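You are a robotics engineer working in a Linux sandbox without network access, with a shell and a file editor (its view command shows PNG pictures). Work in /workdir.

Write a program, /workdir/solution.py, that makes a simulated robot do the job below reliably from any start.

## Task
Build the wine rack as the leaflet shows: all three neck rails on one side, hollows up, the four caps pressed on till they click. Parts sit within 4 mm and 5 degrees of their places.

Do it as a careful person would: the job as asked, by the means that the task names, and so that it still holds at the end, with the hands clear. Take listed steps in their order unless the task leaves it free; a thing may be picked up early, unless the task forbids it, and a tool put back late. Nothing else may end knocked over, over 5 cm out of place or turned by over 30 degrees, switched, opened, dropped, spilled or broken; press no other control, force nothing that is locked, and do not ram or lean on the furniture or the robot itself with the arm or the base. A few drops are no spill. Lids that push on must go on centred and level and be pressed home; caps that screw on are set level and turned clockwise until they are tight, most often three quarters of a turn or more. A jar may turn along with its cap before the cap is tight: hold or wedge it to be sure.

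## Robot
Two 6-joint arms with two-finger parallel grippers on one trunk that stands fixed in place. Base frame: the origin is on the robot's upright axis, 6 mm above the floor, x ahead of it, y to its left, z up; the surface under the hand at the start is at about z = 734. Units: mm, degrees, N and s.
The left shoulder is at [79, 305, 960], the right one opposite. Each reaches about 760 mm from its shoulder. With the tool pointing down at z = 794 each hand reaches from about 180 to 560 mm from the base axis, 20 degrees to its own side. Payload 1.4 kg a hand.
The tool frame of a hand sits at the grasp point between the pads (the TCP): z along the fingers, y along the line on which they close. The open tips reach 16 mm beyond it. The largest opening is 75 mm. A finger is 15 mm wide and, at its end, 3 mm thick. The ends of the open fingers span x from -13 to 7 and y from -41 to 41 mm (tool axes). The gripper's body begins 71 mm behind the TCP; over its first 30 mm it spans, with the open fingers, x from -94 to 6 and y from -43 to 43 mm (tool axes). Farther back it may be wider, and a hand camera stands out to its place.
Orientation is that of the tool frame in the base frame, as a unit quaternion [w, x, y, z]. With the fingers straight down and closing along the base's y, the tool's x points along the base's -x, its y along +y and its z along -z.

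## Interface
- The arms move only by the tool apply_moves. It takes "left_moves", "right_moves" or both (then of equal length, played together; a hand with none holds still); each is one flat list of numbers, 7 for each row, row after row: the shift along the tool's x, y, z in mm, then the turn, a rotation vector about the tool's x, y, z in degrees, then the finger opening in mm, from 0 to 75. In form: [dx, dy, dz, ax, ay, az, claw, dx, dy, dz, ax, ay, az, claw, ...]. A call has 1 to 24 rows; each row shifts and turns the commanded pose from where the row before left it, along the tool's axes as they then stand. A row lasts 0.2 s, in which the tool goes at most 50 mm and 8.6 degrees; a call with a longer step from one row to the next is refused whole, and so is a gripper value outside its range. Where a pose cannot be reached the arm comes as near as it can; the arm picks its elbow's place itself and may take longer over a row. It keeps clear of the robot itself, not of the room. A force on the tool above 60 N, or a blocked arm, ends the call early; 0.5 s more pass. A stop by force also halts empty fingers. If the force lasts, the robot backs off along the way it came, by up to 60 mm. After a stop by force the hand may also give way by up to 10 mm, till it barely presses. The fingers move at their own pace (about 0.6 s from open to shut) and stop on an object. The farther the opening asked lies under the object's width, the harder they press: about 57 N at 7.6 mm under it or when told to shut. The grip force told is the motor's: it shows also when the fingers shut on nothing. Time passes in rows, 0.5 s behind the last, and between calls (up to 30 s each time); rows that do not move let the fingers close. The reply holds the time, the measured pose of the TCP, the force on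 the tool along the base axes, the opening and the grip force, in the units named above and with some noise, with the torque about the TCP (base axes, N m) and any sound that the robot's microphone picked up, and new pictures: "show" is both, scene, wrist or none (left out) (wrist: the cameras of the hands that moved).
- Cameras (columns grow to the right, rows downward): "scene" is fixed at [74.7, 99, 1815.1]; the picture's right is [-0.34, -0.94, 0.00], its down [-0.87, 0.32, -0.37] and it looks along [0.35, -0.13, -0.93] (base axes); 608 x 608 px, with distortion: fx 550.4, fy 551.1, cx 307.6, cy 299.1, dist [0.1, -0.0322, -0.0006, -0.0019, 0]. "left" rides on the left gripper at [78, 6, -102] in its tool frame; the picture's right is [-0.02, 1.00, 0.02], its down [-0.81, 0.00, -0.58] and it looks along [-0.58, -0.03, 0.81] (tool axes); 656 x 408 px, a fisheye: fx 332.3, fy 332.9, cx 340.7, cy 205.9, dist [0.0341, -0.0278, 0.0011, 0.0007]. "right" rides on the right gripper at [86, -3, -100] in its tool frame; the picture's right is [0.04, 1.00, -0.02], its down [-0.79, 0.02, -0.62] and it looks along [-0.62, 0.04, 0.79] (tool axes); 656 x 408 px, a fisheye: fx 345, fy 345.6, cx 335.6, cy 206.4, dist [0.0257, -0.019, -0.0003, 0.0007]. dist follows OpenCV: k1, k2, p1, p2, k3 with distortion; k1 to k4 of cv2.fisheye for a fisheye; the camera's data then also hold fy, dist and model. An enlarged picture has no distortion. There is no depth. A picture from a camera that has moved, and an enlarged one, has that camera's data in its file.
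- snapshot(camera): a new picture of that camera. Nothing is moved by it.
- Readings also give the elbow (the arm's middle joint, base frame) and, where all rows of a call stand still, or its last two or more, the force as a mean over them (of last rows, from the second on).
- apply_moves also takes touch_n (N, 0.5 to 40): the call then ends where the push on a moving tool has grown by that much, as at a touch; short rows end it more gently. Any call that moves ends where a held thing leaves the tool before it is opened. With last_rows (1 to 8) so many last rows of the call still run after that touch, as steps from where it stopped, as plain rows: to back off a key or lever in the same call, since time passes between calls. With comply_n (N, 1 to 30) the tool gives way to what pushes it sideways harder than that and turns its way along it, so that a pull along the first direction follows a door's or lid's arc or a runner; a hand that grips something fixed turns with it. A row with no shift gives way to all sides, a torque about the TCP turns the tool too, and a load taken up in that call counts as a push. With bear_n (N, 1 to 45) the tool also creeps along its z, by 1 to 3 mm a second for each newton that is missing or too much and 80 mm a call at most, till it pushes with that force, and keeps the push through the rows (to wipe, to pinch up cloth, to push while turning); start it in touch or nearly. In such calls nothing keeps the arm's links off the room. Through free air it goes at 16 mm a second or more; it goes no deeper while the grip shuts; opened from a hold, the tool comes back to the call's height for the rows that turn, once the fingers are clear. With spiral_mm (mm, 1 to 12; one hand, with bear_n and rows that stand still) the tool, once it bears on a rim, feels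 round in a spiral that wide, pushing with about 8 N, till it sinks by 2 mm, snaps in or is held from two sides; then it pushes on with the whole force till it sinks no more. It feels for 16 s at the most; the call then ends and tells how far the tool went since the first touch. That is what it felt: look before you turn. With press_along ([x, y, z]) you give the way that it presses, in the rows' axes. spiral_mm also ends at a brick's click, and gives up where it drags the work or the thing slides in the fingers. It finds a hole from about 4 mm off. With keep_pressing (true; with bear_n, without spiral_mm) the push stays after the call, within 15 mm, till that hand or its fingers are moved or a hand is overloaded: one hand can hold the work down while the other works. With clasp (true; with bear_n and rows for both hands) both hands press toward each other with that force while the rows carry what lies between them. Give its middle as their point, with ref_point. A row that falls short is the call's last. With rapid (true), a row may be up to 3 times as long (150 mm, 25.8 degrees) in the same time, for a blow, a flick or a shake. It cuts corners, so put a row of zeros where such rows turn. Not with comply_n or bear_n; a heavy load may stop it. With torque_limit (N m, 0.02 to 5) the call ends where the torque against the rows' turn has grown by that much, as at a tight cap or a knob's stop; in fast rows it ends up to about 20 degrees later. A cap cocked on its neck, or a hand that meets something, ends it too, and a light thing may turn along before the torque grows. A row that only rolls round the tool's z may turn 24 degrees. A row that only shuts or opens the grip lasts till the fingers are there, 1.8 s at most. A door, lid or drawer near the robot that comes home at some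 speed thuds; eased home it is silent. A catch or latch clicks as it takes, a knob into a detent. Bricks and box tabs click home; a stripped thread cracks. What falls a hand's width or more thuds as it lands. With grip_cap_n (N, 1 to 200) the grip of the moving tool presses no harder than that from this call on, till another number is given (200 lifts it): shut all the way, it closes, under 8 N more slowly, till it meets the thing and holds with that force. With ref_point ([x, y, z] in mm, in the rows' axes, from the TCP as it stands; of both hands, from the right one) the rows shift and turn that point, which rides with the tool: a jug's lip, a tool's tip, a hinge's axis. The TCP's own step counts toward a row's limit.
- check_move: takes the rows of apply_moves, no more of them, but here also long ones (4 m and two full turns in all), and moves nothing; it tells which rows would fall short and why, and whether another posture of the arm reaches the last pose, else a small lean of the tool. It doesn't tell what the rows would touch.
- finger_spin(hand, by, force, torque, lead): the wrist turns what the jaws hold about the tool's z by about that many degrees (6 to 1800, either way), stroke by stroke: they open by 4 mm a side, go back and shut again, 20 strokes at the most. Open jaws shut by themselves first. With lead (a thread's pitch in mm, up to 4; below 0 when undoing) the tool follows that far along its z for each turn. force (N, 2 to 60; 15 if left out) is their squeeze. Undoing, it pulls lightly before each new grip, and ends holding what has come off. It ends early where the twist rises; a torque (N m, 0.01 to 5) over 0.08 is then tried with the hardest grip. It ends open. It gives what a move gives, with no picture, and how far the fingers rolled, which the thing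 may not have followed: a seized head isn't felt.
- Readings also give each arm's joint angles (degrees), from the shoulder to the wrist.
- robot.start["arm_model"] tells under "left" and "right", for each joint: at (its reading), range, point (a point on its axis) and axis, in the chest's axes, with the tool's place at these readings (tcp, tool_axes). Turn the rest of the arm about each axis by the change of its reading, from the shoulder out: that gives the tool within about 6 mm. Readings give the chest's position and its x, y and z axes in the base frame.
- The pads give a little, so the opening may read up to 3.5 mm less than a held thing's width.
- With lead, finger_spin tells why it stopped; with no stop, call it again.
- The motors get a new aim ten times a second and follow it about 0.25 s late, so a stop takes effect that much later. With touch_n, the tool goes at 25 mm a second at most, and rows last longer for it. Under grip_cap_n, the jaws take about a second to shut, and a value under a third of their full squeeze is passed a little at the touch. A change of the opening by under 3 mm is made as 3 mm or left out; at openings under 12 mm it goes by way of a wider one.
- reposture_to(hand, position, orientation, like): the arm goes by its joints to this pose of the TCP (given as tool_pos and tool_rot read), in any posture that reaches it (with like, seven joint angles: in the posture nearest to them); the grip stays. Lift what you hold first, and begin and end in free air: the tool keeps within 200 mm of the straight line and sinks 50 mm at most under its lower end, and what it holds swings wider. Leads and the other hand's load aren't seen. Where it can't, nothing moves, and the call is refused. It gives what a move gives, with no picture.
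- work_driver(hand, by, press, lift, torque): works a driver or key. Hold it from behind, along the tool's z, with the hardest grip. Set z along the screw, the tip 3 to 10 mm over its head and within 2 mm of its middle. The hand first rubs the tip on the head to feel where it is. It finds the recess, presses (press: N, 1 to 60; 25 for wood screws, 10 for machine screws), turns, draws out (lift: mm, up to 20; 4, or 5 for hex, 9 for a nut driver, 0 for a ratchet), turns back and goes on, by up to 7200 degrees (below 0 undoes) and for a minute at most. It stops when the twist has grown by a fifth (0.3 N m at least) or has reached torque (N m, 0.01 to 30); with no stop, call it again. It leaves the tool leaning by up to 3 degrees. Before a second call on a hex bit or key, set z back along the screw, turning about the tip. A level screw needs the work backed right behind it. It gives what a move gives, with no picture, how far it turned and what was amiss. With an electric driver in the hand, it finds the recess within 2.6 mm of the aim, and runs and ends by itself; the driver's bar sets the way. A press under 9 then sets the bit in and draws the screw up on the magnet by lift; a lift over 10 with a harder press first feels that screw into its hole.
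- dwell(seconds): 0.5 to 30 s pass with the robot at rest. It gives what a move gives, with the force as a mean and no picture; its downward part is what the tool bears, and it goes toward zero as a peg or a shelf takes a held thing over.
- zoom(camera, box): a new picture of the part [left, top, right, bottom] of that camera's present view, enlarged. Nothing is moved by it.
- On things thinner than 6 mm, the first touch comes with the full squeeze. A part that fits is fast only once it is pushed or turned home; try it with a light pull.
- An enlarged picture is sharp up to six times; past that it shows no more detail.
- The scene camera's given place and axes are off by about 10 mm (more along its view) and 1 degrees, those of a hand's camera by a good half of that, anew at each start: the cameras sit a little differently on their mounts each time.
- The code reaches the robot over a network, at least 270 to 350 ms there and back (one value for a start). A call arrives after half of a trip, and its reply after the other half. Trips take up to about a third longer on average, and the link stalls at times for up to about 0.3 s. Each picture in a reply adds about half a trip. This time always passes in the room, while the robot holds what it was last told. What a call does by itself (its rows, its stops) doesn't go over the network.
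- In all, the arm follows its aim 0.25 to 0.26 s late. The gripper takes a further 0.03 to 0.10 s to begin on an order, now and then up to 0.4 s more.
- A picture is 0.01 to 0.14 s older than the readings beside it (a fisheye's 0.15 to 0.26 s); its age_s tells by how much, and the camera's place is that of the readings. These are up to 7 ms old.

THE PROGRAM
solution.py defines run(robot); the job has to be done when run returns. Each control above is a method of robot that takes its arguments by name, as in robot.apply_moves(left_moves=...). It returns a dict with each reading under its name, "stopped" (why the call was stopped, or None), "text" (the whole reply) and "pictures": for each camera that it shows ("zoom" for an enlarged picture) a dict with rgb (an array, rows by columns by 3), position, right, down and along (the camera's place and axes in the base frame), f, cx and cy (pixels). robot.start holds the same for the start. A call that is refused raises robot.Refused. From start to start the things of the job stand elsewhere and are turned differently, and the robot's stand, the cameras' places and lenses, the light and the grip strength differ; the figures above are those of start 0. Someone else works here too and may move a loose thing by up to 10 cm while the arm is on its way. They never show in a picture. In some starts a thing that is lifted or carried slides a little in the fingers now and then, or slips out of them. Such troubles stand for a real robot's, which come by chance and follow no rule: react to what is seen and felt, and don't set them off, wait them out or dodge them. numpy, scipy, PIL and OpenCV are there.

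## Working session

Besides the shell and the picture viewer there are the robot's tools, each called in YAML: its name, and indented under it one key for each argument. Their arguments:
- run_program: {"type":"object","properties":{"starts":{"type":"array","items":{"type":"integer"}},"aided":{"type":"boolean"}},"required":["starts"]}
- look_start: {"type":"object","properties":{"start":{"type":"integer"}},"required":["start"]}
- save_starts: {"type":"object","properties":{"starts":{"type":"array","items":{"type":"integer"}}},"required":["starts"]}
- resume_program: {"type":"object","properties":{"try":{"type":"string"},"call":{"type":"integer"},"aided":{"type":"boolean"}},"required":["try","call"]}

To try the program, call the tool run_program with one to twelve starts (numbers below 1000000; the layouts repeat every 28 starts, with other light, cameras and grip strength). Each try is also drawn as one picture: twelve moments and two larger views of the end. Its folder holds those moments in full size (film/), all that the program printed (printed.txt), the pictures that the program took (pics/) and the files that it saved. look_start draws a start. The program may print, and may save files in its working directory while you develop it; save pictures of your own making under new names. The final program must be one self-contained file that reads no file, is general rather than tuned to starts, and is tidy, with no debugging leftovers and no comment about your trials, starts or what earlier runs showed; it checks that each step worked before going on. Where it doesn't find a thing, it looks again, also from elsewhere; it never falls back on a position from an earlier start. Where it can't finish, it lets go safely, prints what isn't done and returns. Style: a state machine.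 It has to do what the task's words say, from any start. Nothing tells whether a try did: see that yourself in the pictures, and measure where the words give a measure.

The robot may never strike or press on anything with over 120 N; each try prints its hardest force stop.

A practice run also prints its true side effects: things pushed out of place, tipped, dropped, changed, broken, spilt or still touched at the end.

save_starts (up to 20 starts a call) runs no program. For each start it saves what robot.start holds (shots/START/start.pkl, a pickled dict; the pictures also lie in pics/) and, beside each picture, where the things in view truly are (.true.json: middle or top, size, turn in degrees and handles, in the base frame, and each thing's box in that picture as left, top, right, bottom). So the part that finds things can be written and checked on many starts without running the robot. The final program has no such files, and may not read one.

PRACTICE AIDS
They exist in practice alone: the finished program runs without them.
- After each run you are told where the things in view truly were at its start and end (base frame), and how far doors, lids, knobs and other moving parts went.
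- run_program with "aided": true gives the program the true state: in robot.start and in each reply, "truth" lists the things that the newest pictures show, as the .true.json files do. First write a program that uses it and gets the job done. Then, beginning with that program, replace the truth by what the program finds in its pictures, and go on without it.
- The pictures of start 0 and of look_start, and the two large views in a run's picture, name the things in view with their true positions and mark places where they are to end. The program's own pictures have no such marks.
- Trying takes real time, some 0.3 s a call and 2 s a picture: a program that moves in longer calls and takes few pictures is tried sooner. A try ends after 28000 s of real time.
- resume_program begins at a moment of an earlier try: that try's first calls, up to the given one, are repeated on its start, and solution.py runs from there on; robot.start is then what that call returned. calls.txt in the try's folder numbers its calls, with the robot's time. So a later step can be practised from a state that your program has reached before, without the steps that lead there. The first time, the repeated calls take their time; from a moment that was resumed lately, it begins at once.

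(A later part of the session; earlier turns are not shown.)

```bash
cd /workdir; cat src/60_plan.py
```

```text
# ---------------------------------------------------------------- planning

HOVER = 11.     # between a held part and what it is about to meet
DETOUR = 16.    # the cost of putting a part down and taking it anew
NEVER = 1e3     # the cost of what can't be done
RAKE = 45.      # how far a part that no grip reaches is drawn over the table

# How each kind is held: the height of the pinch on the part, the part's width there,
# how far from the fingertips the pinch lies, and the height at which the pinched sides end.
HOLDS = {**dict.fromkeys(RAILS, (20, 22, 13, 34)), **dict.fromkeys(UPRIGHTS, (92, 12, 13, 126)),
         'side tie': (7, 22, 6, 12), 'cap': (9, 26, 7, 19), 'base': (48, 12, 13, 74)}
BY_PEG = {**dict.fromkeys(UPRIGHTS, 145), 'base': 55}   # kinds held by a peg, and the headroom that they need
PARKED = {'left': tool_pose(178, 399, 1000, 40), 'right': tool_pose(110, -445, 1000, -70)}


def opening_for(kind, scale):
    return HOLDS[kind][1] * scale + 16


def lean_of(grip):
    return np.degrees(np.abs(np.arcsin(grip[..., 2, 1])))


def backed_off(tools, distance, upward):
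    """Tool poses this far up, or back along the fingers; leaning fingers go back more steeply."""
    return shift(z=distance) @ tools if upward else tools @ shift(0, distance * tools[..., 2, 1] / 2, -distance)


def grips_for(kind, scale, awkward=False):
    """Poses of the tool in a part's frame, and what each costs. Awkward ones serve only to fetch it."""
    height, width, depth, top = HOLDS[kind] * np.array([scale, scale, 1, scale])
    tilts, leans, places = np.arange(-35, 41, 5), [0], [0, -45, 45] if kind in BARS else [0]
    if kind in BY_PEG:
        tilts = np.arange(-35, 61, 5)
    elif awkward:
        tilts, leans = np.arange(-45, 51, 5), np.arange(-40, 41, 8 if kind in RAILS else 4)
        places = [0] if kind == 'cap' else (SHAPES[kind].size[0] / 2 - 35) * np.array([0, -1, 1])
    tilt, lean, along = grid(tilts, leans, places)
    height = height - 7 * (kind in RAILS) * (np.abs(along) == 45)     # under a hollow
    grips = (shift(along * scale, 0, height) @ turn('x', lean) @ tool_pose(0, 0, 0, 0, tilt)
             @ shift(.36 * depth - .5, 0, depth - FINGER[0, 0]))
    tip = carry(grips, finger_corners(1, 0)[0, :2])[..., 2].min(1)
    slope = np.tan(np.radians(np.abs(lean)))
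    lift = np.maximum(0, np.maximum(2.5, 1 + (width / 2 + 5) * slope) - tip)
    grips = shift(0, -lift * np.sign(lean) * slope, lift) @ grips
    cost = ((tilt - 10) / 30) ** 2 + np.abs(lean) / 2 + np.abs(along) / 20
    pinches = tip + lift + width / 2 * slope < top - 4
    return grips[pinches], cost[pinches]


def hooks_for(kind, scale):
    """Poses of the shut fingers behind a part, in its frame, from which they draw it along y."""
    _, width, _, top = np.multiply(HOLDS[kind], scale)
    tilt, lean, yaw = grid(np.arange(-40, 41, 10), (30, 40, 50), (0, 180))
    return (shift(0, -width / 2 - lean / 3, top - 7 + np.abs(tilt) / 14) @ turn('x', -lean)
            @ tool_pose(0, 0, 0, yaw, tilt) @ shift(z=-FINGER[0, 0]))


def squared(kind, grip):
    """The grip as it becomes when the closing pads have pushed the part square between them."""
    across = unit(grip[:3, 1] * (kind not in BARS, 1, 0))
    grip = grip.copy()
    grip[:3, :3] = Rotation.align_vectors(across, grip[:3, 1])[0].as_matrix() @ grip[:3, :3]
    return shift(*-(grip[:3, 3] @ across) * across) @ grip


def turns_of(kind):
    """The turns about its upright axis that leave a part, or a peg of the base, the same to the fingers."""
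    return turn('z', np.arange(0, 360, 180 if kind in BARS else 20))


def hand_balls(gap, mount):
    """Balls that fill the fingers, the gripper and the camera: x, y, z and radius in the tool frame."""
    balls = [(x, y, -86, 17) for x in (-78, -55, -32, -10) for y in (-28, 0, 28)]
    balls += [(-44, 0, z, 33) for z in (-115, -140, -166)]
    balls += [(*carry(mount, (0, 0, -10)), 21), (45, 0, -125, 16), (10, 0, -125, 16)]
    for z in (14.5, 9, 2, -6, -15, -26, -39, -56):
        front, rear, thick = (np.interp(-z, -FINGER[:, 0], FINGER[:, k]) for k in (1, 2, 3))
        balls += [(x, sign * (gap + thick) / 2, z, thick / 2)
                  for x in np.linspace(front - thick / 3, rear + thick / 2, 3 + (z < -10)) for sign in (-1, 1)]
    return np.array(balls)


def part_balls(kind, scale):
    """Balls that fill a part, in its own frame."""
    size = SHAPES[kind].size * scale
    radius = min(size) / 2
    x, y, z = grid(*(np.linspace(radius, length - radius, round(length / 20)) - length / 2 for length in size))
    return np.c_[x, y, z + size[2] / 2, np.full(len(x), max(radius, 11))]


@dataclass
class Errand:
    """One hand takes a part to its seat, or to a spot on the table on the way there."""
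    cost: float
    side: str
    part: Part
    grip: np.ndarray    # the tool in the part's frame
    turn: np.ndarray    # the part in the frame of the seat or the spot
    seat: Seat
    spot: np.ndarray = None
    raking: bool = False
    misses: int = 0

    def __lt__(self, other):
        return self.cost < other.cost


@dataclass
class Slide:
    """Both hands slide the base through the poses of a sweep, once the blockers are out of its way."""
    sweep: np.ndarray
    blockers: list
    grips: dict


class Planner:
    """Finds grips, spots and ways that the arms can reach without touching anything."""

    def __init__(self, world, room, steps):
        self.world, self.room, self.steps = world, room, steps
        self.seats, self.slide = sum(steps, []), None

    def body(self, side, q, gap):
        """The middles and radii of balls that fill an arm at the postures q: as it truly is, and as it reads."""
        balls = {6: hand_balls(gap, self.world.mount(side)), **ARM_BALLS}
        points = [np.concatenate([carry(links[k], np.array(own)[:, :3]) for k, own in balls.items()], 1)
                  for links in (self.world.links(side, q), links_at(side, q))]
        return np.array(points), np.concatenate(list(balls.values()))[:, 3]

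    @staticmethod
    def apart(one, other):
        """The gap between two arms' bodies, judged by their large balls and their fingertips."""
        (a, r), (b, s) = ((points[..., (radii > 15) | (radii < 2), :], radii[(radii > 15) | (radii < 2)])
                          for points, radii in (one, other))
        squares = (a ** 2).sum(3)[..., None] + (b ** 2).sum(3)[..., None, :] - 2 * a @ np.swapaxes(b, 2, 3)
        return (np.sqrt(squares) - r[:, None] - s).min((0, 2, 3))

    def clearance(self, side, postures, gap, things, held=None, readings=PARKED):
        """For each posture: the least room round the arm. Fingertips may come close to the table."""
        world, room, other = self.world, self.room, OTHER[side]
        other = self.body(other, joints_for(other, readings[other])[None], 40)
        load = part_balls(held.kind, world.scale) if held else np.zeros((0, 4))
        hold = inv(world.grip(held)) if held else np.eye(4)

        def from_trunk(points, radii):
            pedestals = np.min([pedestal.distance(points) for pedestal in PEDESTALS], 0) + NEVER * (radii > 40)
            return np.minimum(SHELF.distance(points - SHELF_PLACE), pedestals)

        def least_room(q):
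            (points, as_read), radii = body = self.body(side, q, gap)
            allowed = np.minimum((from_trunk(as_read, radii) - radii).min(1) - 10, self.apart(body, other) - 22)
            points = np.concatenate([points, carry(world.links(side, q)[6] @ hold, load[:, :3])], 1)
            radii, height = np.r_[radii, load[:, 3]], points[..., 2] - world.table
            distance = np.min([world.distance(points, things), from_trunk(points, radii), on_map(room.wall, points),
                               height + 12 * (radii < 4), np.maximum(on_map(room.holder, points), height - 35),
                               on_map(room.tall, points) + np.minimum(.2 * height, 25)], 0)
            return np.minimum((distance - radii).min(1), allowed)

        return in_batches(least_room, postures, 400)

    def strain(self, side, tools, lift):
        """The joints at each tool pose and on the way up or back from it, and the cost of nearing their limits."""
        q = self.world.joints(side, backed_off(tools[..., None, :, :], np.array([0, .3, 1]) * (lift or 50), lift))
        room = joint_room(q).min(-1)
        _, _, elbow, _, sway, roll = np.moveaxis(q[..., 0, :], -1, 0)
        cost = np.square([np.maximum(0, 14 - room) / 8, np.maximum(0, 48 - elbow) / 8, sway / 40, roll / 120]).sum(0)
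        return q, np.where(room > 2, cost, NEVER)

    def access(self, side, kind, poses, grips, things, lift=None):
        """For each pose of a part and each grip: the cost of getting there, and the part's best turn."""
        turns = turns_of(kind)
        q, cost = self.strain(side, poses[:, None, None] @ turns @ grips[:, None], lift or BY_PEG.get(kind))
        reached = cost < NEVER
        room = self.clearance(side, q[reached].reshape(-1, 6), opening_for(kind, self.world.scale), things)
        room = room.reshape(-1, 3).min(1)
        cost[reached] += np.where(room > 2, (np.maximum(0, 14 - room) / 6) ** 2, NEVER)
        return cost.min(2), turns[cost.argmin(2)]

    def seat_pose(self, seat):
        """Where a seat is, or will be once the base has been slid."""
        base = self.slide.sweep[-1] if self.slide else self.world.pose(self.world.parts[0])
        return base @ scaled(seat.anchor, self.world.scale)

    def seat_lift(self, seat):
        return seat.depth * self.world.scale + HOVER

    def rack(self, seats):
        """The things that will fill these seats."""
        return [(seat.kind, self.seat_pose(seat)) for seat in seats]

    def open_seats(self):
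        """The empty seats of the first step that isn't done."""
        return next(filter(None, ([seat for seat in step if not seat.part] for step in self.steps)), [])

    def surroundings(self, seat):
        """What will stand about when the step of this seat begins."""
        if seat in self.open_seats() and not self.slide:
            return self.world.resting()
        earlier = itertools.takewhile(lambda step: seat not in step, self.steps)
        return self.rack([Seat('base', np.eye(4), 0), *itertools.chain(*earlier)])

    def placing(self, side, seat, grips, ghosts=()):
        poses, things = self.seat_pose(seat)[None], self.surroundings(seat) + list(ghosts)
        cost, turns = self.access(side, seat.kind, poses, grips, things, self.seat_lift(seat))
        return cost[0], turns[0]

    def picking(self, side, part, grips, things):
        """The cost of each grip on a part, stirred up by chance once the part has given trouble."""
        cost, turns = self.access(side, part.kind, self.world.pose(part)[None], grips, things)
        return cost[0] + self.world.random.uniform(0, 3 * part.troubles, len(grips)), turns[0]

    def direct(self, parts, seats):
        """For each of these like seats of one step, and each part: the best errand straight from one to the other."""
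        grips, price = grips_for(seats[0].kind, self.world.scale)
        things, errands = self.surroundings(seats[0]) + self.rack(seats), {}
        for side in SIDES:
            places = {seat: self.placing(side, seat, grips) for seat in seats}
            for part in parts:
                pick, starts = self.picking(side, part, grips, things)
                for seat, (place, ends) in places.items():
                    cost = pick + place + price
                    i = cost.argmin()
                    errands.setdefault((seat, part), []).append(
                        Errand(cost[i], side, part, starts[i] @ grips[i], ends[i] @ inv(starts[i]), seat))
        return [[min(errands[seat, part]) for part in parts] for seat in seats]

    def room_for(self, part, poses):
        """How much room a part would have on the table in each of these poses."""
        world = self.world
        things = world.resting(but=part) + self.rack(seat for seat in self.seats if not seat.part)
        things += [('base', pose) for pose in (self.slide.sweep if self.slide else ())]
        points = carry(poses, part_balls(part.kind, world.scale)[:, :3])
        return np.min([world.distance(points, things), on_map(self.room.rim, points) + 5]
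                      + [on_map(values, points) - 10 for values in (self.room.holder, self.room.tall)], 0).min(1)

    def spots(self, part):
        """Poses on the table that are free for a part, with a cost for being cramped."""
        x, y, yaw = self.world.random.uniform((200, -480, 0), (600, 620, 180), (8000, 3)).T
        poses = shift(x, y, self.world.table) @ turn('z', yaw)
        room = self.room_for(part, poses)
        some = np.flatnonzero(room > 26)[:120 if part.kind in ROUND else 500]
        return poses[some], np.maximum(0, 50 - room[some]) / 10

    def raking(self, part, seat):
        """The roomiest errand that draws a part a little way over the table; None if there is none."""
        world, errands = self.world, []
        pose, hooks = world.pose(part), hooks_for(part.kind, world.scale)
        for side, way in itertools.product(SIDES, turns_of(part.kind)):
            spot = pose @ way @ shift(0, RAKE) @ inv(way)
            q, cost = self.strain(side, np.array([pose, spot]) @ way @ hooks[:, None], None)
            for i in np.flatnonzero((cost.max(1) < NEVER) & (self.room_for(part, spot[None]) > 8)):
                room = self.clearance(side, q[i].reshape(-1, 6), 0, world.resting(but=part)).min()
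                if room > 2:
                    errands.append(Errand(NEVER / 2 + cost[i].sum() - room, side, part, way @ hooks[i], np.eye(4),
                                          seat, spot, raking=True))
        return min(errands, default=None)

    def holds(self, side, part, things):
        """The best few grips by which a hand can fetch a part, with their costs."""
        if part.holder != 'table':
            return [(0, self.world.grip(part))] * (part.holder == side)
        grips, price = grips_for(part.kind, self.world.scale, awkward=True)
        pick, starts = self.picking(side, part, grips, things)
        return [(pick[i] + price[i], starts[i] @ grips[i]) for i in np.argsort(pick + price)[:6] if pick[i] < NEVER]

    def detour(self, part, seat):
        """The best errand to a spot that brings a part nearer to going into its seat; None if there is none."""
        kind, things, held = part.kind, self.world.resting(but=part), part.holder != 'table'
        holds = {side: self.holds(side, part, things) for side in SIDES}
        if not any(holds.values()):
            hemmed_in = seat not in self.open_seats() and any(self.holds(side, part, []) for side in SIDES)
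            return None if hemmed_in or kind in BY_PEG else self.raking(part, seat)
        (spots, cramped), (grips, price) = self.spots(part), grips_for(kind, self.world.scale)
        onward, errands = np.full(len(spots), NEVER / (1 + held)), []
        for side in SIDES:      # the cost of going on from each spot: to the seat, or with a hand that has no hold yet
            place = price + self.placing(side, seat, grips)[0]
            fit = np.argsort(place)[:3]
            for extra, about in [(0, self.surroundings(seat))] + [(DETOUR, [])] * (not holds[side]):
                pick = self.access(side, kind, spots, grips[fit], things + about)[0]
                onward = np.minimum(onward, (pick + place[fit]).min(1) + extra)
        for side in SIDES if len(spots) else ():
            for cost, grip in holds[side]:
                put, ends = self.access(side, kind, spots, (grip if held else squared(kind, grip))[None], things)
                total = cost + put[:, 0] + cramped + onward
                errands.append(Errand(total.min(), side, part, grip, ends[total.argmin(), 0], seat, spots[total.argmin()]))
        return min((errand for errand in errands if errand.cost < NEVER), default=None)

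    def clear_away(self, part):
        return self.detour(part, next(seat for seat in self.seats if seat.kind == part.kind and not seat.part))

    def share_out(self):
        """Allots the loose parts to the empty seats, those near the rack to the early ones. Gives the direct errands."""
        world, errands = self.world, []
        for kind in SHAPES:
            parts = [part for part in world.parts[1:] if part.holder == 'table' and part.kind == kind]
            steps = filter(None, ([seat for seat in step if seat.kind == kind and not seat.part] for step in self.steps))
            table = [row for seats in steps for row in self.direct(parts, seats)]
            if parts and table:
                cost = [[min(errand.cost, DETOUR) + norm((world.pose(errand.part) - self.seat_pose(errand.seat))[:2, 3])
                         / (100 + errand.seat.anchor[2, 3]) for errand in row] for row in table]
                errands += [table[i][j] for i, j in zip(*linear_sum_assignment(cost))]
        return errands

    def next_errand(self):
        """What to do next; None if nothing can be done. Detours come early, as the growing rack blocks them."""
        errands, seats = self.share_out(), self.open_seats()
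        ready = [errand for errand in errands if errand.seat in seats and errand.cost <= DETOUR]
        for errand in errands:
            if errand.cost > DETOUR and (not ready if errand.seat in seats else errand.part.detours < 3):
                detour = self.detour(errand.part, errand.seat)
                if detour and detour < errand:
                    return detour

        def hemmed_in(errand):
            grips, others = grips_for(errand.seat.kind, self.world.scale)[0], self.rack(set(seats) - {errand.seat})
            return self.placing(errand.side, errand.seat, grips, others)[0].min()

        possible = ready or [errand for errand in errands if errand.seat in seats and errand.cost < NEVER]
        return max(possible, key=hemmed_in, default=None)

    def stand_cost(self, bases):
        """How hard the top seats are to reach for each pose of the base, with a little for changing hands."""
        cost, steps, scale = np.zeros(len(bases)), self.steps, self.world.scale
        for k, seat in ((k, seat) for k in (-2, -3, -1) for seat in steps[k]):
            grips, price = grips_for(seat.kind, self.world.scale)
            tools = (scaled(seat.anchor, scale) @ turns_of(seat.kind)[:, None] @ grips).reshape(-1, 4, 4)
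            costs, below = [], [(lower.kind, scaled(lower.anchor, scale)) for lower in sum(steps[:k], [])]
            for side in SIDES:
                balls = hand_balls(40, self.world.mount(side))
                room = self.world.distance(carry(tools, balls[:, :3]), below)
                fit = np.flatnonzero((room - balls[:, 3]).min(1) > 5)
                fit = fit[np.resize(grips[:, 0, 2] > .15, len(tools))[fit] | (seat.kind in BARS)][::-2]
                extra = np.resize(price, len(tools))[fit] + ((side == 'left') != (seat.kind in RAILS))
                costs.append(in_batches(
                    lambda some: (self.strain(side, some[:, None] @ tools[fit], self.seat_lift(seat))[1] + extra).min(1),
                    bases[cost < NEVER], 100))
            cost[cost < NEVER] += np.min(costs, 0)
        return cost

    def plan_slide(self):
        """Settles where the base should stand to have all seats in reach, and how to get it there."""
        world, room, start = self.world, self.room, self.world.pose(self.world.parts[0])
        plan = np.transpose(grid(np.linspace(-.5, .5, 7), np.linspace(-.5, .5, 5), [0])) * SHAPES['base'].size

        def sweeps_of(moves):
            x, y, yaw = np.moveaxis(np.linspace(0, moves, 7, axis=1), 2, 0)
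            return shift(x, y) @ start @ turn('z', yaw)

        def effort(moves):
            points = carry(sweeps_of(moves)[:, 1:], plan * world.scale)
            free = np.minimum(on_map(room.holder, points), on_map(room.tall, points)).min(2) > np.linspace(6, 25, 6)
            overhang = np.maximum(0, -on_map(room.rim, points[:, -1]).min(1))
            possible = free.all(1) & (overhang < 35) & (points[:, -1, :, 0].min(1) > 195)
            return np.where(possible, 4 + overhang / 8 + norm(moves * (.01, .01, .04)), NEVER)

        def in_the_way(part, sweeps):
            """Which sweeps would meet a part, or leave no room for the fingers beside one that is needed last."""
            points = carry(inv(sweeps[:, 1:]) @ world.pose(part), part_balls(part.kind, world.scale)[:, :3])
            gaps = SHAPES['base'].solids[0].distance(points / world.scale).min(2)
            return (gaps.min(1) < 21) | (gaps[:, -1] < 40) & (part.kind in ('side tie', 'cap'))

        moves = world.random.uniform((290, -100, -50), (470, 330, 50), (16000, 3)) - (*start[:2, 3], 0)
        cost = in_batches(effort, moves, 1000)
        moves[0] = cost[0] = 0
        sweeps, cost = sweeps_of(moves[cost < NEVER][:1500]), cost[cost < NEVER][:1500]
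        met = np.array([in_the_way(part, sweeps) for part in world.parts[1:]])
        cost += 3 * met.sum(0) + self.stand_cost(sweeps[:, -1])
        for i in itertools.takewhile(lambda i: cost[i] < NEVER, np.argsort(cost)[:40]):
            blockers = list(itertools.compress(world.parts[1:], met[:, i]))
            things = [(part.kind, world.pose(part)) for part in world.parts[1:] if part not in blockers]
            self.slide = Slide(sweeps[i], blockers, self.two_hands(sweeps[i, ::2], things)) if i else None
            if (not i or self.slide.grips) and all(map(self.clear_away, blockers)):
                return
        self.slide = None

    def two_hands(self, sweep, things):
        """For each hand a grip on a peg of the base that serves all along the sweep; None if there is none."""
        grips, price = (values[7::2] for values in grips_for('base', self.world.scale))
        pegs = shift(*np.transpose(CORNERS) * self.world.scale)
        grips = (pegs[:, None, None] @ turns_of('base')[:, None] @ grips).reshape(-1, 4, 4)
        options = []
        for side in SIDES:
            q, cost = self.strain(side, sweep @ grips[:, None], BY_PEG['base'])
            cost = cost.max(1) + np.resize(price, len(cost))
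            for i, pose in enumerate(sweep):
                fit = np.flatnonzero(cost < NEVER)
                cost[fit] += NEVER * (self.clearance(side, q[fit, i, 0], 40, things + [('base', pose)]) < 10)
            options.append([(cost[i], grips[i], self.body(side, q[i, :, ::2].reshape(-1, 6), 40))
                            for i in np.flatnonzero(cost < NEVER)])
        for left, right in sorted(itertools.product(*options), key=lambda pair: pair[0][0] + pair[1][0])[:3000]:
            if self.apart(left[2], right[2]).min() > 30:
                return {'left': left[1], 'right': right[1]}
        return None

    def lookout(self, target):
        """A hand, and a roomy pose for it from which its camera sees this point."""
        world, options = self.world, []
        yaw, tilt, aside, distance = world.random.uniform((-180, -15, -80, 130), (180, 60, 80, 330), (600, 4)).T
        poses = tool_pose(*target, yaw, tilt) @ shift(0, aside, -distance)
        for side in SIDES:
            q = world.joints(side, poses)
            fit = np.flatnonzero(joint_room(q) > 8)
            for i, room in zip(fit, self.clearance(side, q[fit], 75, world.resting())):
                if room > 25:
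                    options.append((distance[i] + abs(tilt[i]) - 2 * min(room, 60) + world.random.uniform(0, 100), side, i))
        for _, side, i in sorted(options):
            if not world.hidden((poses[i] @ world.mount(side))[:3, 3], target[None])[0]:
                return side, poses[i]
        raise Trouble('there is no place to look from')

    def way(self, side, goal, gap, held=None):
        """Postures between which the joints can go straight, from here to a pose of the tool."""
        world, things = self.world, self.world.resting()
        ends = np.array([world.hand(side), goal])
        steps = shift(z=np.arange(0, 250, 30))[:, None]
        aside = shift(*world.random.uniform((-90, -90, 0), (90, 90, 70), (40, 3)).T)[:, None]
        raised = world.joints(side, np.r_[steps @ ends, ends @ inv(steps[1:4]), aside @ ends])
        if not np.isfinite(raised[0]).all():
            raise Trouble('a pose is out of reach')
        radius, z, tilt, share, roll = world.random.uniform((150, 830, 0, -.2, -.3), (500, 1150, 60, 1.2, 1.3), (150, 5)).T
        extra = joints_for(side, tool_pose(FOOT[side][0] + radius, FOOT[side][1], z, 0, tilt))
        extra[:, [0, 5]] = raised[0, 0, [0, 5]] + np.c_[share, roll] * (raised[0, 1] - raised[0, 0])[[0, 5]]
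        nodes = np.r_[raised.reshape(-1, 6)[2:], extra]
        nodes = np.r_[raised[0], nodes[joint_room(nodes) > 1]]
        tight = np.minimum(self.clearance(side, raised[0], gap, things, held, world.readings) - 1.5, 6)
        if tight[1] < -6:
            raise Trouble('there is no room for the arm')

        def free(q):
            away = np.maximum(0, norm((q[:, None] - raised[0]) * JOINT_TRAVEL) - 90)
            needed = np.minimum((tight + .15 * away).min(1), 20)
            return self.clearance(side, q, gap, things, held, world.readings) > needed

        nodes = nodes[free(nodes) | (np.arange(len(nodes)) < 2)]
        lengths = norm((nodes[:, None] - nodes) * JOINT_TRAVEL) + 30
        checked = set()
        for _ in range(2000):
            before = dijkstra(lengths, indices=1, return_predecessors=True)[1]
            if before[0] < 0:
                break
            path = [0]
            while path[-1] != 1:
                path.append(before[path[-1]])
            for i, j in set(zip(path, path[1:])) - checked:
                checked.add((i, j))
                if not free(np.linspace(nodes[i], nodes[j], int(lengths[i, j] / 12) + 1)[1:-1]).all():
                    lengths[i, j] = lengths[j, i] = np.inf
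            if np.isfinite(lengths[path[:-1], path[1:]]).all():
                return nodes[path]
        raise Trouble('there is no clear way for the arm')
```

```bash
cd /workdir; cat src/00_head.py src/50_find.py
```

```text
"""Builds the wine rack of the leaflet with two soft arms and their hand cameras.

Outlines of the parts are fitted to the hand cameras' pictures. One Kalman filter holds
the places of all parts together with the errors of the arms' own readings, so every
picture sharpens both. A state machine (Job) works through the leaflet part by part.
Units are mm, degrees and N; poses are 4 x 4 matrices in the robot's base frame.
"""
import copy
import itertools
from collections import Counter
from dataclasses import dataclass
from functools import cached_property

import cv2
import numpy as np
from scipy import ndimage
from scipy.optimize import linear_sum_assignment
from scipy.sparse.csgraph import dijkstra
from scipy.spatial.transform import Rotation
# ---------------------------------------------------------------- finding the parts

DBG = False
CELL = 3.
MAP = np.stack(np.meshgrid(np.arange(60, 1020, CELL), np.arange(-690, 900, CELL), indexing='ij'), -1)
HOLDER_HEIGHT, HOLDER_PITCH = 8., 56.      # of the plate that the uprights come on


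def table_redness(views):
    """The redness under which one camera shows the table, its least red large area."""
    counts, bins = np.histogram(np.concatenate([view.redness()[view.open] for view in views]), 150, (-1.2, .3))
    counts = ndimage.gaussian_filter1d(counts.astype(float), 3)
    peaks = (counts == ndimage.maximum_filter1d(counts, 15)) & (counts > .15 * counts.max())
    return bins[np.argmax(peaks)] + .13


def cover_map(world, views, height):
    """For each cell: 0 where bare table shows, 1 where only unknown things do, NaN where nothing does."""
    points = np.dstack([MAP, np.full(MAP.shape[:2], world.table + height)]).astype(np.float32)
    shown = [view.lookup(view.open * (1 + view.bare.astype(np.uint8)), view.project(points)) for view in views]
    cover = np.where(np.max(shown, 0) == 2, 0, np.nan).astype(np.float32)
    cover[MAP[..., 0] < SHELF.high[0] + 20] = np.nan
    for value, code in ((0, 2), (1, 1)):
        for view, codes in zip(views, shown):
            ask = np.isnan(cover) & (codes == code)
            ask[ask] = ~world.hidden(view.pose[:3, 3], points[ask])
            cover[ask] = value
    return cover


def on_map(values, points):
    i = np.clip((points[..., :2] - MAP[0, 0]) / CELL + .5, 0, np.array(values.shape) - 1).astype(int)
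    return values[i[..., 0], i[..., 1]]


def distance_to(cells):
    """Signed distance of each cell from a region of the map."""
    outer, inner = (cv2.distanceTransform(c.astype(np.uint8), cv2.DIST_L2, 5) for c in (~cells, cells))
    return CELL * np.clip(outer - inner, -1e3, 1e3)


def box_mean(image, length, width, yaw):
    """The mean of a map over a turned rectangle round each cell."""
    n = int(np.hypot(length, width) / 2 / CELL)
    offsets = CELL * np.stack(np.mgrid[-n:n + 1, -n:n + 1], -1) @ turn('z', yaw)[:2, :2]
    kernel = (np.abs(offsets) <= (length / 2, width / 2)).all(-1).astype(np.float32)
    return cv2.filter2D(image, -1, kernel / kernel.sum())


def footprint(cover, size, yaw, rim):
    """For each cell: the cover inside a rectangle of this size, and in a band round it."""
    inner, tight, wide = (box_mean(cover, *(size + extra), yaw) for extra in (-rim, rim, 3 * rim))
    share = float(np.prod(size + rim) / np.prod(size + 3 * rim))
    return inner, (wide - share * tight) / (1 - share)


def edge_score(kind, poses, scale, views, pieces, smeared, hidden=None):
    """For each pose of a part: how much of its outline, less what is hidden, lies on edges of the pictures."""
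    edges = SHAPES[kind].edges
    found = expected = 0
    for view in views:
        in_camera = inv(view.pose) @ poses
        eyes = -(in_camera[:, None, :3, 3] @ in_camera[:, :3, :3])[:, 0] / scale
        shown, bounding = visible_pieces(edges, eyes, view.focal[0])
        sums = np.cumsum(shown * (.5 + .5 * bounding) * norm(edges[:, 1]))
        ends = sums[len(edges) - 1::len(edges)]
        lengths = np.diff(ends, prepend=0)
        picks = np.searchsorted(sums, ends[:, None] - lengths[:, None] * (np.arange(pieces) + .5) / pieces)
        middle, step = (edges[:, k][picks % len(edges)] * scale for k in (0, 1))
        uv = view.pixels(carry(in_camera, middle))
        direction = view.pixels(carry(in_camera, middle + unit(step))) - uv
        weight = view.lookup(view.open, uv) * norm(direction) / pieces
        if hidden:
            weight[weight > 0] *= ~hidden(view.pose[:3, 3], carry(poses, middle)[weight > 0])
        found += (weight * view.edge_support(uv, direction, smeared)).sum(1)
        expected += weight.sum(1)
    return found / (expected + .1)


def climb(world, kind, pose, views):
    """Nudges a pose on the table to where its outline fits best. Gives the score and the pose."""
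    for width in (5, 2, 1.2, .7, .35):
        x, y, yaw = np.c_[np.zeros(3), width * world.random.normal(size=(3, 40))]
        if width > 2 and kind not in ROUND:
            (x, y), yaw = 2 * x * pose[:2, :1], 0
        tries = shift(*pose[:2, 3]) @ shift(x, y) @ turn('z', yaw / 2) @ shift(*-pose[:2, 3]) @ pose
        score = edge_score(kind, tries, world.scale, views, 100, width > 1.5)
        pose = tries[score.argmax()]
    return score.max(), pose


def guess_base(world, view):
    """The large rectangle with bare table round it that is most like the base: score and pose."""
    yaws = np.arange(0, 180, 6)
    cover = np.nan_to_num(cover_map(world, [view], BOARD), nan=.55)
    prints = (footprint(cover, SHAPES['base'].size[:2] * world.scale, yaw, 24) for yaw in yaws)
    score = np.array([2 * inside[::2, ::2] - around[::2, ::2] - 1 for inside, around in prints])
    k, i, j = np.unravel_index(np.argsort(-score, axis=None)[:1500], score.shape)
    poses = shift(*MAP[2 * i, 2 * j].T, world.table) @ turn('z', yaws[k])
    score = score[k, i, j] + in_batches(lambda some: edge_score('base', some, world.scale, [view], 80, True), poses, 200)
    return score.max(), poses[score.argmax()]


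def vacant(world, poses):
    return world.distance(poses[..., :3, 3] + 10 * Z, world.resting()) > 7


def search(world, kinds, views, cover, floor):
    """Yields (pose, kind) for parts of these kinds on the covered cells, the clearest first."""
    size = SHAPES[kinds[0]].size[:2] * world.scale
    yaws = np.arange(0, 180, 180 if kinds[0] in ROUND else 3)
    cover, places = np.nan_to_num(cover, nan=.8), []
    for yaw in yaws:
        inside, around = footprint(cover, size, yaw, 8)
        fit = (inside > .88) & ((around < .85) | (floor > 0))
        places.append(np.c_[MAP[fit], np.full(fit.sum(), yaw), around[fit] + world.random.random(fit.sum())])
    places = np.concatenate(places)
    x, y, yaw, _ = places[np.argsort(places[:, 3])[:20000]].T
    poses = shift(x, y, world.table + on_map(floor, np.c_[x, y])) @ turn('z', yaw)
    poses = poses[vacant(world, poses)]
    score = in_batches(lambda some: edge_score(kinds[0], some, world.scale, views, 24, True), poses, 400)
    while len(poses):
        best = score.argmax()
        fit = max(((*climb(world, kind, poses[best], views), kind) for kind in kinds), key=lambda f: f[0])
        yield fit[1:]
        apart = (np.abs(carry(inv(fit[1]), poses[:, :3, 3])[:, :2]) > .9 * size).any(1)
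        apart[best] = False
        poses, score = poses[apart], score[apart]


class Room:
    """Distance maps of what is not a part: the table's rim, the uprights' holder, tall things, the wall."""

    def __init__(self, cover, uprights):
        regions, _ = ndimage.label(distance_to(cover == 0) < -8)
        sizes = np.bincount(regions.ravel())
        bare = MAP[(regions > 0) & (sizes[regions] > .05 * sizes[1:].max())]
        corners = cv2.boxPoints(cv2.minAreaRect(bare.astype(np.float32)))
        middles = (corners + np.roll(corners, 1, 0)) / 2
        normals = unit(middles - corners.mean(0))
        beyond = MAP @ normals.T - (middles * normals).sum(1) - 8
        self.rim = -beyond.max(-1)
        large = distance_to(distance_to((cover == 1) & (self.rim > 0)) < -33) < 38
        cells = np.zeros(cover.shape, bool)
        for place in uprights:
            cells |= norm(MAP - place[:2]) < 75
        self.holder = distance_to(ndimage.binary_opening(cells & (cover != 0) & (self.rim > 0), np.ones((15, 15))))
        self.tall = distance_to(large & (cover != 0) & ~cells)
        self.wall = -beyond[..., normals[:, 1].argmax()]


def calibrate_cameras(world, views):
    """Fits the fingers in the mean of each camera's pictures, where all else is washed out."""
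    for side in SIDES:
        own = [view for view in views if view.side == side]
        mean = copy.copy(own[0])
        mean.rgb, mean.gap = np.mean([view.rgb for view in own], 0), np.mean([view.gap for view in own])
        mean.grain = np.inf     # lifted shadows would make the dark fingers look thinner
        world.mounts[side] = inv(mean.reading) @ mean.pose
        world.observe(mean)
        for view in own:
            view.mask_hand(world.mount(side))
        world.table_redness[side] = table_redness(own)
        for view in own:
            world.prepare(view)


def find_base(world, views):
    """Finds the base with each hand's camera, and by it the errors of both arms. None if it doesn't show."""
    twins = []
    for side in SIDES:
        world.parts.clear()
        guesses = sorted(((*guess_base(world, view), view) for view in views if view.side == side),
                         key=lambda guess: -guess[0])
        twins.append(world.add('base', guesses[0][1], 25 * ON_TABLE))
        for doubt, (_, _, view) in itertools.product((12, 4), guesses):
            world.observe(view, doubt)
    world.fuse(*twins)
    for side in SIDES:
        length, share = np.transpose([world.observe(view)[twins[1]] for view in views if view.side == side])
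        if length @ share <= .6 * length.sum():
            return None
    return twins[1]


def lacking(world, kinds):
    return sum(KIT[kind] for kind in kinds) - sum(part.kind in kinds for part in world.parts)


def places_of(world, kinds):
    return np.array([world.pose(part)[:2, 3] for part in world.parts if part.kind in kinds])


def find_parts(world, views, known_room=None):
    """Adds the parts of the kit that are still lacking and show in the views. Gives the room round them."""
    for kinds in (RAILS, UPRIGHTS, ('side tie',), ('cap',), ()):
        if not lacking(world, kinds) and (kinds or known_room):
            continue
        cover = cover_map(world, views, 4)
        room = known_room or Room(cover, places_of(world, UPRIGHTS))
        if not kinds:
            return room
        floor = np.zeros(cover.shape)
        cover[(room.rim < -10) | (room.tall < 5) & (kinds[0] in ('side tie', 'cap'))] = 0
        if kinds == UPRIGHTS:
            cover *= cover_map(world, views, SLEEVE)
            floor[(room.holder < 0) | (known_room is None)] = HOLDER_HEIGHT
        fits = list(itertools.islice(search(world, kinds, views, cover, floor), 2 * lacking(world, kinds) + 2))
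        for least in (.6, .55 if kinds[0] in BARS else .45):    # the clear ones first, as they may hide the others
            scores = [edge_score(kind, pose[None], world.scale, views, 100, False, world.hidden)[0]
                      for pose, kind in fits if lacking(world, kinds)]
            for score, (pose, kind) in sorted(zip(scores, fits), key=lambda fit: -fit[0]):
                if kind in UPRIGHTS:
                    kind = max(UPRIGHTS, key=lambda twin: lacking(world, (twin,)))
                if DBG: print(least, kind, pose[:2, 3].round(), round(score, 2), vacant(world, pose))
                if score > least and lacking(world, (kind,)) and vacant(world, pose):
                    world.add(kind, pose, 1.5 * ON_TABLE + np.array([0, 0, 1, .4, .4, 0]) * (kind in UPRIGHTS))


def sort_uprights(world):
    """The uprights look alike, but come in two rows: the lower ones in front, and behind those that take the caps."""
    places, fits = places_of(world, UPRIGHTS), []
    slots = np.transpose(grid((-.5, .5), (-1.5, -.5, .5, 1.5))) * HOLDER_PITCH * world.scale
    for turned in slots @ turn('z', np.arange(-88, 90, 4))[:, :2, :2]:
        cost = np.minimum(norm(places[:, None] - places.mean(0) - turned), .7 * HOLDER_PITCH) ** 2
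        i, j = linear_sum_assignment(cost)
        fits.append((cost[i, j].sum(), (slots[j, 0] > 0).tolist()))
    for part, behind in zip([part for part in world.parts if part.kind in UPRIGHTS], min(fits)[1]):
        part.kind = UPRIGHTS[behind]
```

```bash
cd /workdir; cat dev/seg.sh; cat dev/debug_tail.py; cat dev/ed.py; bash dev/seg.sh 032_start203 815 870 190
```

```text
#!/bin/bash
# seg.sh run from to
awk -v a=$2 -v b=$3 '{ if ($0 ~ /^  [0-9]+ /) n=$1+0; if (n>=a && n<=b && NF) print }' /workdir/runs/$1/printed.txt | awk '/see/ {if(!p)print; else l=$0; p=1; next} {if(l)print l; l=""; p=0; print}' | cut -c1-${4:-190}
# ================= DEBUG TAIL (not part of the final program)
import pickle as _pk, zlib as _zl, time as _tm, traceback as _tb, os as _os
RESUME = None
STOP = None
np.set_printoptions(suppress=True, precision=1, linewidth=200, floatmode='fixed')
_D = dict(n=0, job=None, rec=[], t0=_tm.time(), save=True)
_real_run = run
def _f(v): return '[' + ' '.join(f'{x:.1f}' for x in v) + ']'
class _Rec:
    def __init__(s, robot): s.robot, s.start, s.Refused = robot, robot.start, robot.Refused
    def __getattr__(s, name):
        def call(**kw):
            try: r = getattr(s.robot, name)(**kw)
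            finally: _D['n'] += 1
            _D['rec'].append((_D['n'], name, kw, {**r, 'pictures': {k: {a: b for a, b in p.items() if a != 'rgb'} for k, p in r.get('pictures', {}).items()}}))
            odd = [l for l in r['text'].split('\n') if not l.startswith(('clock', 'left_', 'right_', 'chest', 'left joints', 'right joints', 'picture')) and 'pics/' not in l]
            j = _D['job']; msg = ''
            for side in SIDES:
                if side + '_moves' in kw:
                    w = j.world; old = w.readings[side]; w.readings[side] = read_pose(r, side)
                    msg += f" {side[0]}{len(kw[side + '_moves']) // 7} gap{r[side + '_finger_gap']} F{_f(r.get(side + '_mean force', r[side + '_force']))}"
                    try:
                        e = j.errand
                        if e and e.side == side and e.part in w.parts:
                            if e.part.holder == side: msg += ' goal' + _f(untwist(inv(j.goal()) @ w.pose(e.part)))
                            elif e.part.holder == 'table': msg += ' grip' + _f(untwist(inv(w.pose(e.part) @ e.grip) @ w.hand(side)))
                    except Exception as ex: msg += repr(ex)
                    w.readings[side] = old
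            print(f"  {_D['n']}{msg}", *odd, r['stopped'] or '')
            return r
        return call
_observe = World.observe
def _obs(w, view, *a, **k):
    j = _D['job']; hand = lambda: w.hand_frame(view.side, view.reading)[0]
    watch = [p for p in ([j.base] + ([j.errand.part] if j.errand else [])) if p in w.parts] if j and j.planner else []
    before = [inv(hand()) @ w.pose(p) for p in watch]
    A = _observe(w, view, *a, **k)
    if watch: print('    see', *(f"{p.kind}({A[p][0]:.0f},{A[p][1]:.2f}){_f(untwist(inv(b) @ inv(hand()) @ w.pose(p)))}" for p, b in zip(watch, before)),
                    'low:', *(f'{p.kind[0]}{w.parts.index(p)}({l:.0f},{s:.2f})' for p, (l, s) in A.items() if l > 60 and s < .5), f's{w.scale:.4f}')
    return A
World.observe = _obs
def _dump(job, name):
    robot, reply = job.arms.robot, job.arms.reply
    job.arms.robot, job.arms.reply = None, {**reply, 'pictures': {}}
    room = job.planner.room
    if not _os.path.exists('room.pkl'): open('room.pkl', 'wb').write(_zl.compress(_pk.dumps(room.__dict__)))
    job.planner.room = None
    class P(_pk.Pickler):
        def persistent_id(s, o): return o.__name__ if isinstance(o, type) and globals().get(o.__name__) is o and o.__module__ == Job.__module__ else None
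    with open(f"ck{_D['n']:04d}_{name}.pkl", 'wb') as f: P(f).dump(job.__dict__)
    job.arms.robot, job.arms.reply, job.planner.room = robot, reply, room
def _load(path):
    class U(_pk.Unpickler):
        def persistent_load(s, name): return globals()[name]
    job = Job.__new__(Job); job.__dict__ = U(open(path, 'rb')).load()
    job.planner.room = Room.__new__(Room); job.planner.room.__dict__ = _pk.loads(_zl.decompress(open(_os.path.dirname(path) + '/room.pkl', 'rb').read()))
    return job
class _Stop(BaseException): pass
def _state(name):
    f = getattr(Job, name)
    def g(job, *a):
        _D['job'] = job; e = job.errand; done = sum(bool(s.part) for s in job.seats)
        info = f"{e.side} {e.part.kind} cost {e.cost:.0f} tilt {np.degrees(np.arcsin(-e.grip[2, 0])):.0f} lean {np.degrees(np.arcsin(e.grip[2, 1])):.0f} at {_f(e.grip[:3, 3])} from {_f(job.world.pose(e.part)[:3, 3])} to {'seat' if e.spot is None else 'spot'} {_f(job.goal()[:3, 3])}" if e and name == 'reach' else ''
        print(f"{name.upper()} #{_D['n']} done {done} t{_tm.time() - _D['t0']:.0f} {info}", *a, flush=True)
        if _D['save'] and job.planner and name in ('choose', 'grasp', 'insert', 'press', 'search', 'recover', 'set_down', 'inspect', 'finish'): _dump(job, name)
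        if STOP and STOP(job, name, done): raise _Stop
        try: return f(job, *a)
        except Trouble as t:
            print('TROUBLE', t, [x.name for x in _tb.extract_tb(t.__traceback__)][1:]); raise
    setattr(Job, name, g)
_names = list(Job.__dict__)
for _n in _names[_names.index('survey'):]:
    if not _n.startswith('_'): _state(_n)
def run(robot):
    robot = _Rec(robot)
    try:
        if RESUME:
            job = _D['job'] = _load(RESUME); fresh = Job(robot)
            for a, b in ((job, fresh), (job.arms, fresh.arms), (job.world, fresh.world)): a.__dict__ = {**b.__dict__, **a.__dict__}
            job.arms.robot = robot; _D['n'] = int(RESUME.split('/ck')[1][:4])
            job.run(getattr(job, RESUME.split('/ck')[1][5:-4]))
        else: _real_run(robot)
    except _Stop: print('STOPPED')
    except Exception: print('CRASH', _tb.format_exc())
    if _D['save']:
        _pk.dump(({**robot.start, 'pictures': {}}, _D['rec']), open('rec.pkl', 'wb'))
        print(f"END t{_tm.time() - _D['t0']:.0f} cpu{_tm.process_time():.0f}" + '\n' * 3000)
import glob
def sub(old,new,count=1):
    hits=[f for f in sorted(glob.glob('/workdir/src/*.py')) if old in open(f).read()]
    assert len(hits)==1 and (count==0 or open(hits[0]).read().count(old)==count),(hits,old[:70])
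    s=open(hits[0]).read();open(hits[0],'w').write(s.replace(old,new))
def block(start,end,new):
    """replace from `start` up to (not including) `end`; end=None -> end of file"""
    hits=[f for f in sorted(glob.glob('/workdir/src/*.py')) if start in open(f).read()]
    assert len(hits)==1,(hits,start)
    s=open(hits[0]).read();assert s.count(start)==1,start
    i=s.index(start);j=len(s) if end is None else s.index(end,i+len(start))
    open(hits[0],'w').write(s[:i]+new+s[j:])
  815 l24 gap42.4 F[4.4 -0.5 2.3] 
  816 l24 gap42.4 F[1.8 0.9 1.3] 
  817 r20 gap42.2 F[-2.0 1.6 0.3] grip[66.9 108.7 -186.5 9.1 7.2 58.5] 
  818 r19 gap42.2 F[-0.9 0.2 1.4] grip[1.9 0.5 -53.6 0.1 0.7 0.4] 
  819 r2 gap42.2 F[-0.4 0.1 1.0] grip[1.9 0.5 -53.6 0.1 0.7 0.4] 
    see base(106,0.94)[1.6 0.5 -0.3 0.0 -0.0 0.2] cap(79,0.95)[0.5 1.7 -0.3 0.0 0.0 0.2] low: s1.0114
GRASP #819 done 18 t3008 
  820 r3 gap42.2 F[-1.7 0.5 1.4] grip[-0.3 -0.4 -49.7 -0.0 -0.1 -0.4] 
  821 r4 gap42.2 F[1.3 -1.7 0.6] grip[-0.8 -0.6 -36.2 -0.1 -0.3 0.1] 
  822 r2 gap42.2 F[1.2 -1.6 0.4] grip[-1.1 -0.6 -36.1 -0.1 -0.3 0.0] 
    see base(94,0.92)[0.8 -0.2 0.2 -0.0 -0.0 0.1] cap(87,0.88)[0.6 0.9 -0.1 0.0 -0.0 0.1] low: s1.0114
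  823 r6 gap42.2 F[0.4 -0.7 1.0] grip[-1.8 -1.1 -4.0 -0.0 -0.2 -0.1] 
  824 r3 gap42.2 F[2.0 -1.8 -0.6] grip[-0.1 1.0 1.1 0.0 0.1 -0.1] 
  825 r3 gap42.2 F[-1.5 0.8 -0.7] grip[-0.3 -0.1 -0.2 0.2 0.1 -0.2] 
  826 r4 gap24.4 F[0.1 -0.1 -0.5] grip[0.2 -0.4 -0.8 0.2 0.1 -0.1] 
  827 r4 gap24.4 F[0.4 -0.2 -2.7] goal[180.2 -225.0 -266.0 -0.0 -0.1 37.8] 
  828 r2 gap24.4 F[0.4 -0.1 -1.5] goal[180.2 -224.9 -266.0 -0.0 -0.1 37.9] 
    see base(63,0.87)[-0.2 0.1 -0.1 -0.0 0.0 -0.0] cap(84,0.69)[-0.1 -0.1 -0.3 0.1 -0.1 0.0] low: s1.0115
    see base(62,0.87)[-0.2 0.0 -0.3 -0.0 0.0 0.0] cap(82,0.76)[2.3 4.2 -2.5 3.0 -1.6 0.0] low: s1.0115
CARRY #828 done 18 t3021 
  829 r22 gap24.4 F[0.8 -0.1 -1.8] goal[213.8 -122.2 -91.8 -2.9 -11.0 -5.0] 
  830 r22 gap24.4 F[2.1 0.2 0.1] goal[1.1 -1.2 22.2 -0.2 -0.3 0.2] 
  831 r2 gap24.4 F[1.5 -0.1 0.1] goal[1.2 -1.2 22.2 -0.2 -0.3 0.2] 
    see base(2636,0.91)[1.4 0.6 0.2 0.1 -0.0 0.0] cap(79,0.76)[0.1 0.3 -0.2 0.7 -0.3 0.0] low: s1.0115
INSERT #831 done 18 t3035 
  832 r3 gap24.4 F[-4.0 -2.3 -3.6] goal[0.6 -0.3 20.1 -0.2 -0.1 0.3] 
  833 r3 gap24.4 F[4.4 2.0 2.9] goal[0.2 -0.3 14.1 -0.0 0.1 -0.1] 
  834 r2 gap24.4 F[3.5 1.3 2.2] goal[0.1 -0.3 14.1 -0.1 0.1 -0.1] 
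    see base(2692,0.89)[-0.6 -0.2 -0.0 -0.0 0.0 -0.0] cap(79,0.75)[0.1 0.1 -0.0 0.5 -0.3 -0.0] low: s1.0115
  835 r5 gap24.4 F[3.0 1.1 7.8] goal[0.3 1.4 8.8 0.8 -0.3 -0.1] 
PRESS #835 done 18 t3047 
  836 r5 gap24.4 F[1.6 0.4 10.8] goal[1.9 2.6 8.1 1.0 -0.7 -0.1] 
  837 r5 gap24.4 F[1.4 0.5 15.5] goal[1.6 2.7 7.1 0.9 -0.7 -0.1] 
  838 r5 gap24.5 F[-0.4 -1.1 12.9] goal[-0.3 0.1 3.5 -0.1 -0.1 -0.0] 
  839 r5 gap24.5 F[-2.2 -1.4 9.0] goal[-3.3 -4.1 -0.8 -1.5 0.8 0.1] 
  840 r5 gap24.5 F[1.0 -0.5 16.5] goal[-4.2 -5.3 -1.3 -1.7 0.8 0.1] 
  841 r5 gap24.5 F[-2.2 -1.2 18.6] goal[-4.1 -5.9 -1.8 -2.1 1.0 -0.2] 
  842 r5 gap24.5 F[-1.1 -0.3 22.4] goal[-4.4 -7.3 -3.7 -2.5 1.3 -0.3] 
  843 r5 gap24.5 F[-0.8 -0.0 23.6] goal[-4.4 -7.5 -5.7 -2.8 1.4 -0.3] 
  844 r5 gap24.5 F[-0.7 -0.6 26.7] goal[-5.0 -8.1 -8.4 -3.0 1.7 -0.3] 
  845 r5 gap24.4 F[-1.8 -0.6 26.1] goal[-5.5 -8.6 -11.2 -3.4 2.0 -0.2] 
  846 r4 gap24.4 F[-1.8 -0.7 27.5] goal[-5.6 -9.2 -13.0 -3.7 2.3 -0.3] 
  847 r4 gap24.5 F[0.7 -0.1 31.5] goal[-6.7 -9.0 -14.9 -4.1 2.4 -0.2] 
  848 r4 gap24.4 F[-0.3 -1.2 29.1] goal[-7.6 -9.1 -18.4 -4.6 2.9 -0.1] 
  849 r4 gap24.4 F[-2.4 -1.4 31.2] goal[-7.0 -9.7 -18.9 -4.7 2.9 -0.2] 
  850 r4 gap24.4 F[2.5 0.7 39.0] goal[-7.1 -10.0 -19.2 -4.7 2.9 -0.2] 
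  851 r4 gap24.4 F[3.0 1.2 44.4] goal[-6.3 -10.4 -19.9 -4.8 3.0 -0.4] 
  852 r13 gap24.2 F[-0.4 -0.2 -1.7] goal[-1.5 0.2 2.3 0.1 0.4 -0.2] 
TROUBLE the cap did not click ['press']
Trouble: the cap did not click.
RECOVER #852 done 18 t3234 
  853 l3 gap42.4 F[1.8 1.6 1.5] 
  854 r3 gap24.2 F[3.4 1.5 2.0] goal[-1.3 -0.7 1.8 0.1 0.4 -0.3] 
  855 r8 gap24.2 F[-4.2 -1.7 -3.4] goal[-1.2 -0.5 23.9 -0.1 0.2 -0.2] 
  856 r2 gap24.2 F[-3.1 -1.1 -2.5] goal[-1.2 -0.4 23.9 -0.1 0.2 -0.2] 
    see base(2715,0.86)[-0.3 -0.1 -0.2 0.1 0.1 0.1] cap(80,0.14)[0.0 0.1 0.2 0.1 -0.1 0.0] low: c18(80,0.14) s1.0115
    see base(2715,0.88)[-0.3 -0.1 -0.3 0.1 0.1 0.1] cap(82,0.95)[2.0 4.3 11.5 7.0 -3.7 0.1] low: s1.0115
CARRY #856 done 18 t3241 
  857 r9 gap24.2 F[-3.4 -1.6 -2.6] goal[1.1 -0.9 23.4 2.7 -1.7 -0.2] 
  858 r2 gap24.2 F[-3.0 -1.4 -2.7] goal[1.0 -0.9 23.4 2.7 -1.7 -0.2] 
    see base(2939,0.90)[0.0 0.6 -0.0 0.1 0.0 0.1] cap(84,0.95)[-0.0 -0.0 0.6 2.5 -1.4 0.0] low: s1.0115
INSERT #858 done 18 t3247 
  859 r6 gap24.2 F[-2.2 -1.1 -1.0] goal[0.0 -2.3 16.6 4.1 -2.6 -0.1] 
TROUBLE something holds up the right hand ['insert', 'steer', 'check_free']
Trouble: something holds up the right hand.
RECOVER #859 done 18 t3250 
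  860 l3 gap42.4 F[0.7 1.7 1.8] 
  861 r11 gap24.2 F[3.9 2.5 2.8] goal[0.7 -5.8 13.5 10.6 -6.7 -0.3] 
  862 r5 gap24.2 F[-3.8 -1.5 -2.8] goal[1.3 -5.3 23.9 11.0 -6.8 -0.4] 
  863 r2 gap24.2 F[-2.8 -1.1 -2.2] goal[1.3 -5.3 24.0 11.0 -6.8 -0.4] 
    see base(2586,0.92)[-1.5 -0.4 -0.2 0.0 0.1 -0.2] cap(84,0.95)[-0.0 -0.0 0.1 0.3 -0.2 0.0] low: s1.0115
CARRY #863 done 18 t3261 
  864 r15 gap24.2 F[-2.4 -1.2 -1.4] goal[0.1 -2.7 17.3 4.5 -2.6 -0.0] 
TROUBLE something holds up the right hand ['carry', 'travel', 'follow', 'check_free']
Trouble: something holds up the right hand.
RECOVER #864 done 18 t3266 
  865 l3 gap42.4 F[0.7 1.9 1.7] 
  866 r8 gap24.2 F[4.1 1.9 2.7] goal[0.2 -4.2 9.9 8.3 -5.0 -0.2] 
  867 r6 gap24.2 F[-2.4 -0.9 -2.1] goal[-0.1 -3.9 24.5 8.6 -5.2 0.1] 
  868 r2 gap24.2 F[-0.7 -0.5 -0.7] goal[-0.1 -3.9 24.5 8.6 -5.2 0.1] 
    see base(2774,0.91)[0.4 0.5 0.1 0.0 0.0 0.1] cap(85,0.95)[-0.0 -0.0 0.0 0.2 -0.1 0.0] low: s1.0116
CARRY #868 done 18 t3278 
  869 r18 gap24.2 F[4.3 -0.5 2.0] goal[-151.4 61.6 169.9 5.7 -1.1 27.9] 
  870 r18 gap24.2 F[-0.1 -0.1 1.6] goal[0.6 0.8 12.0 0.2 -0.0 0.2] 
```

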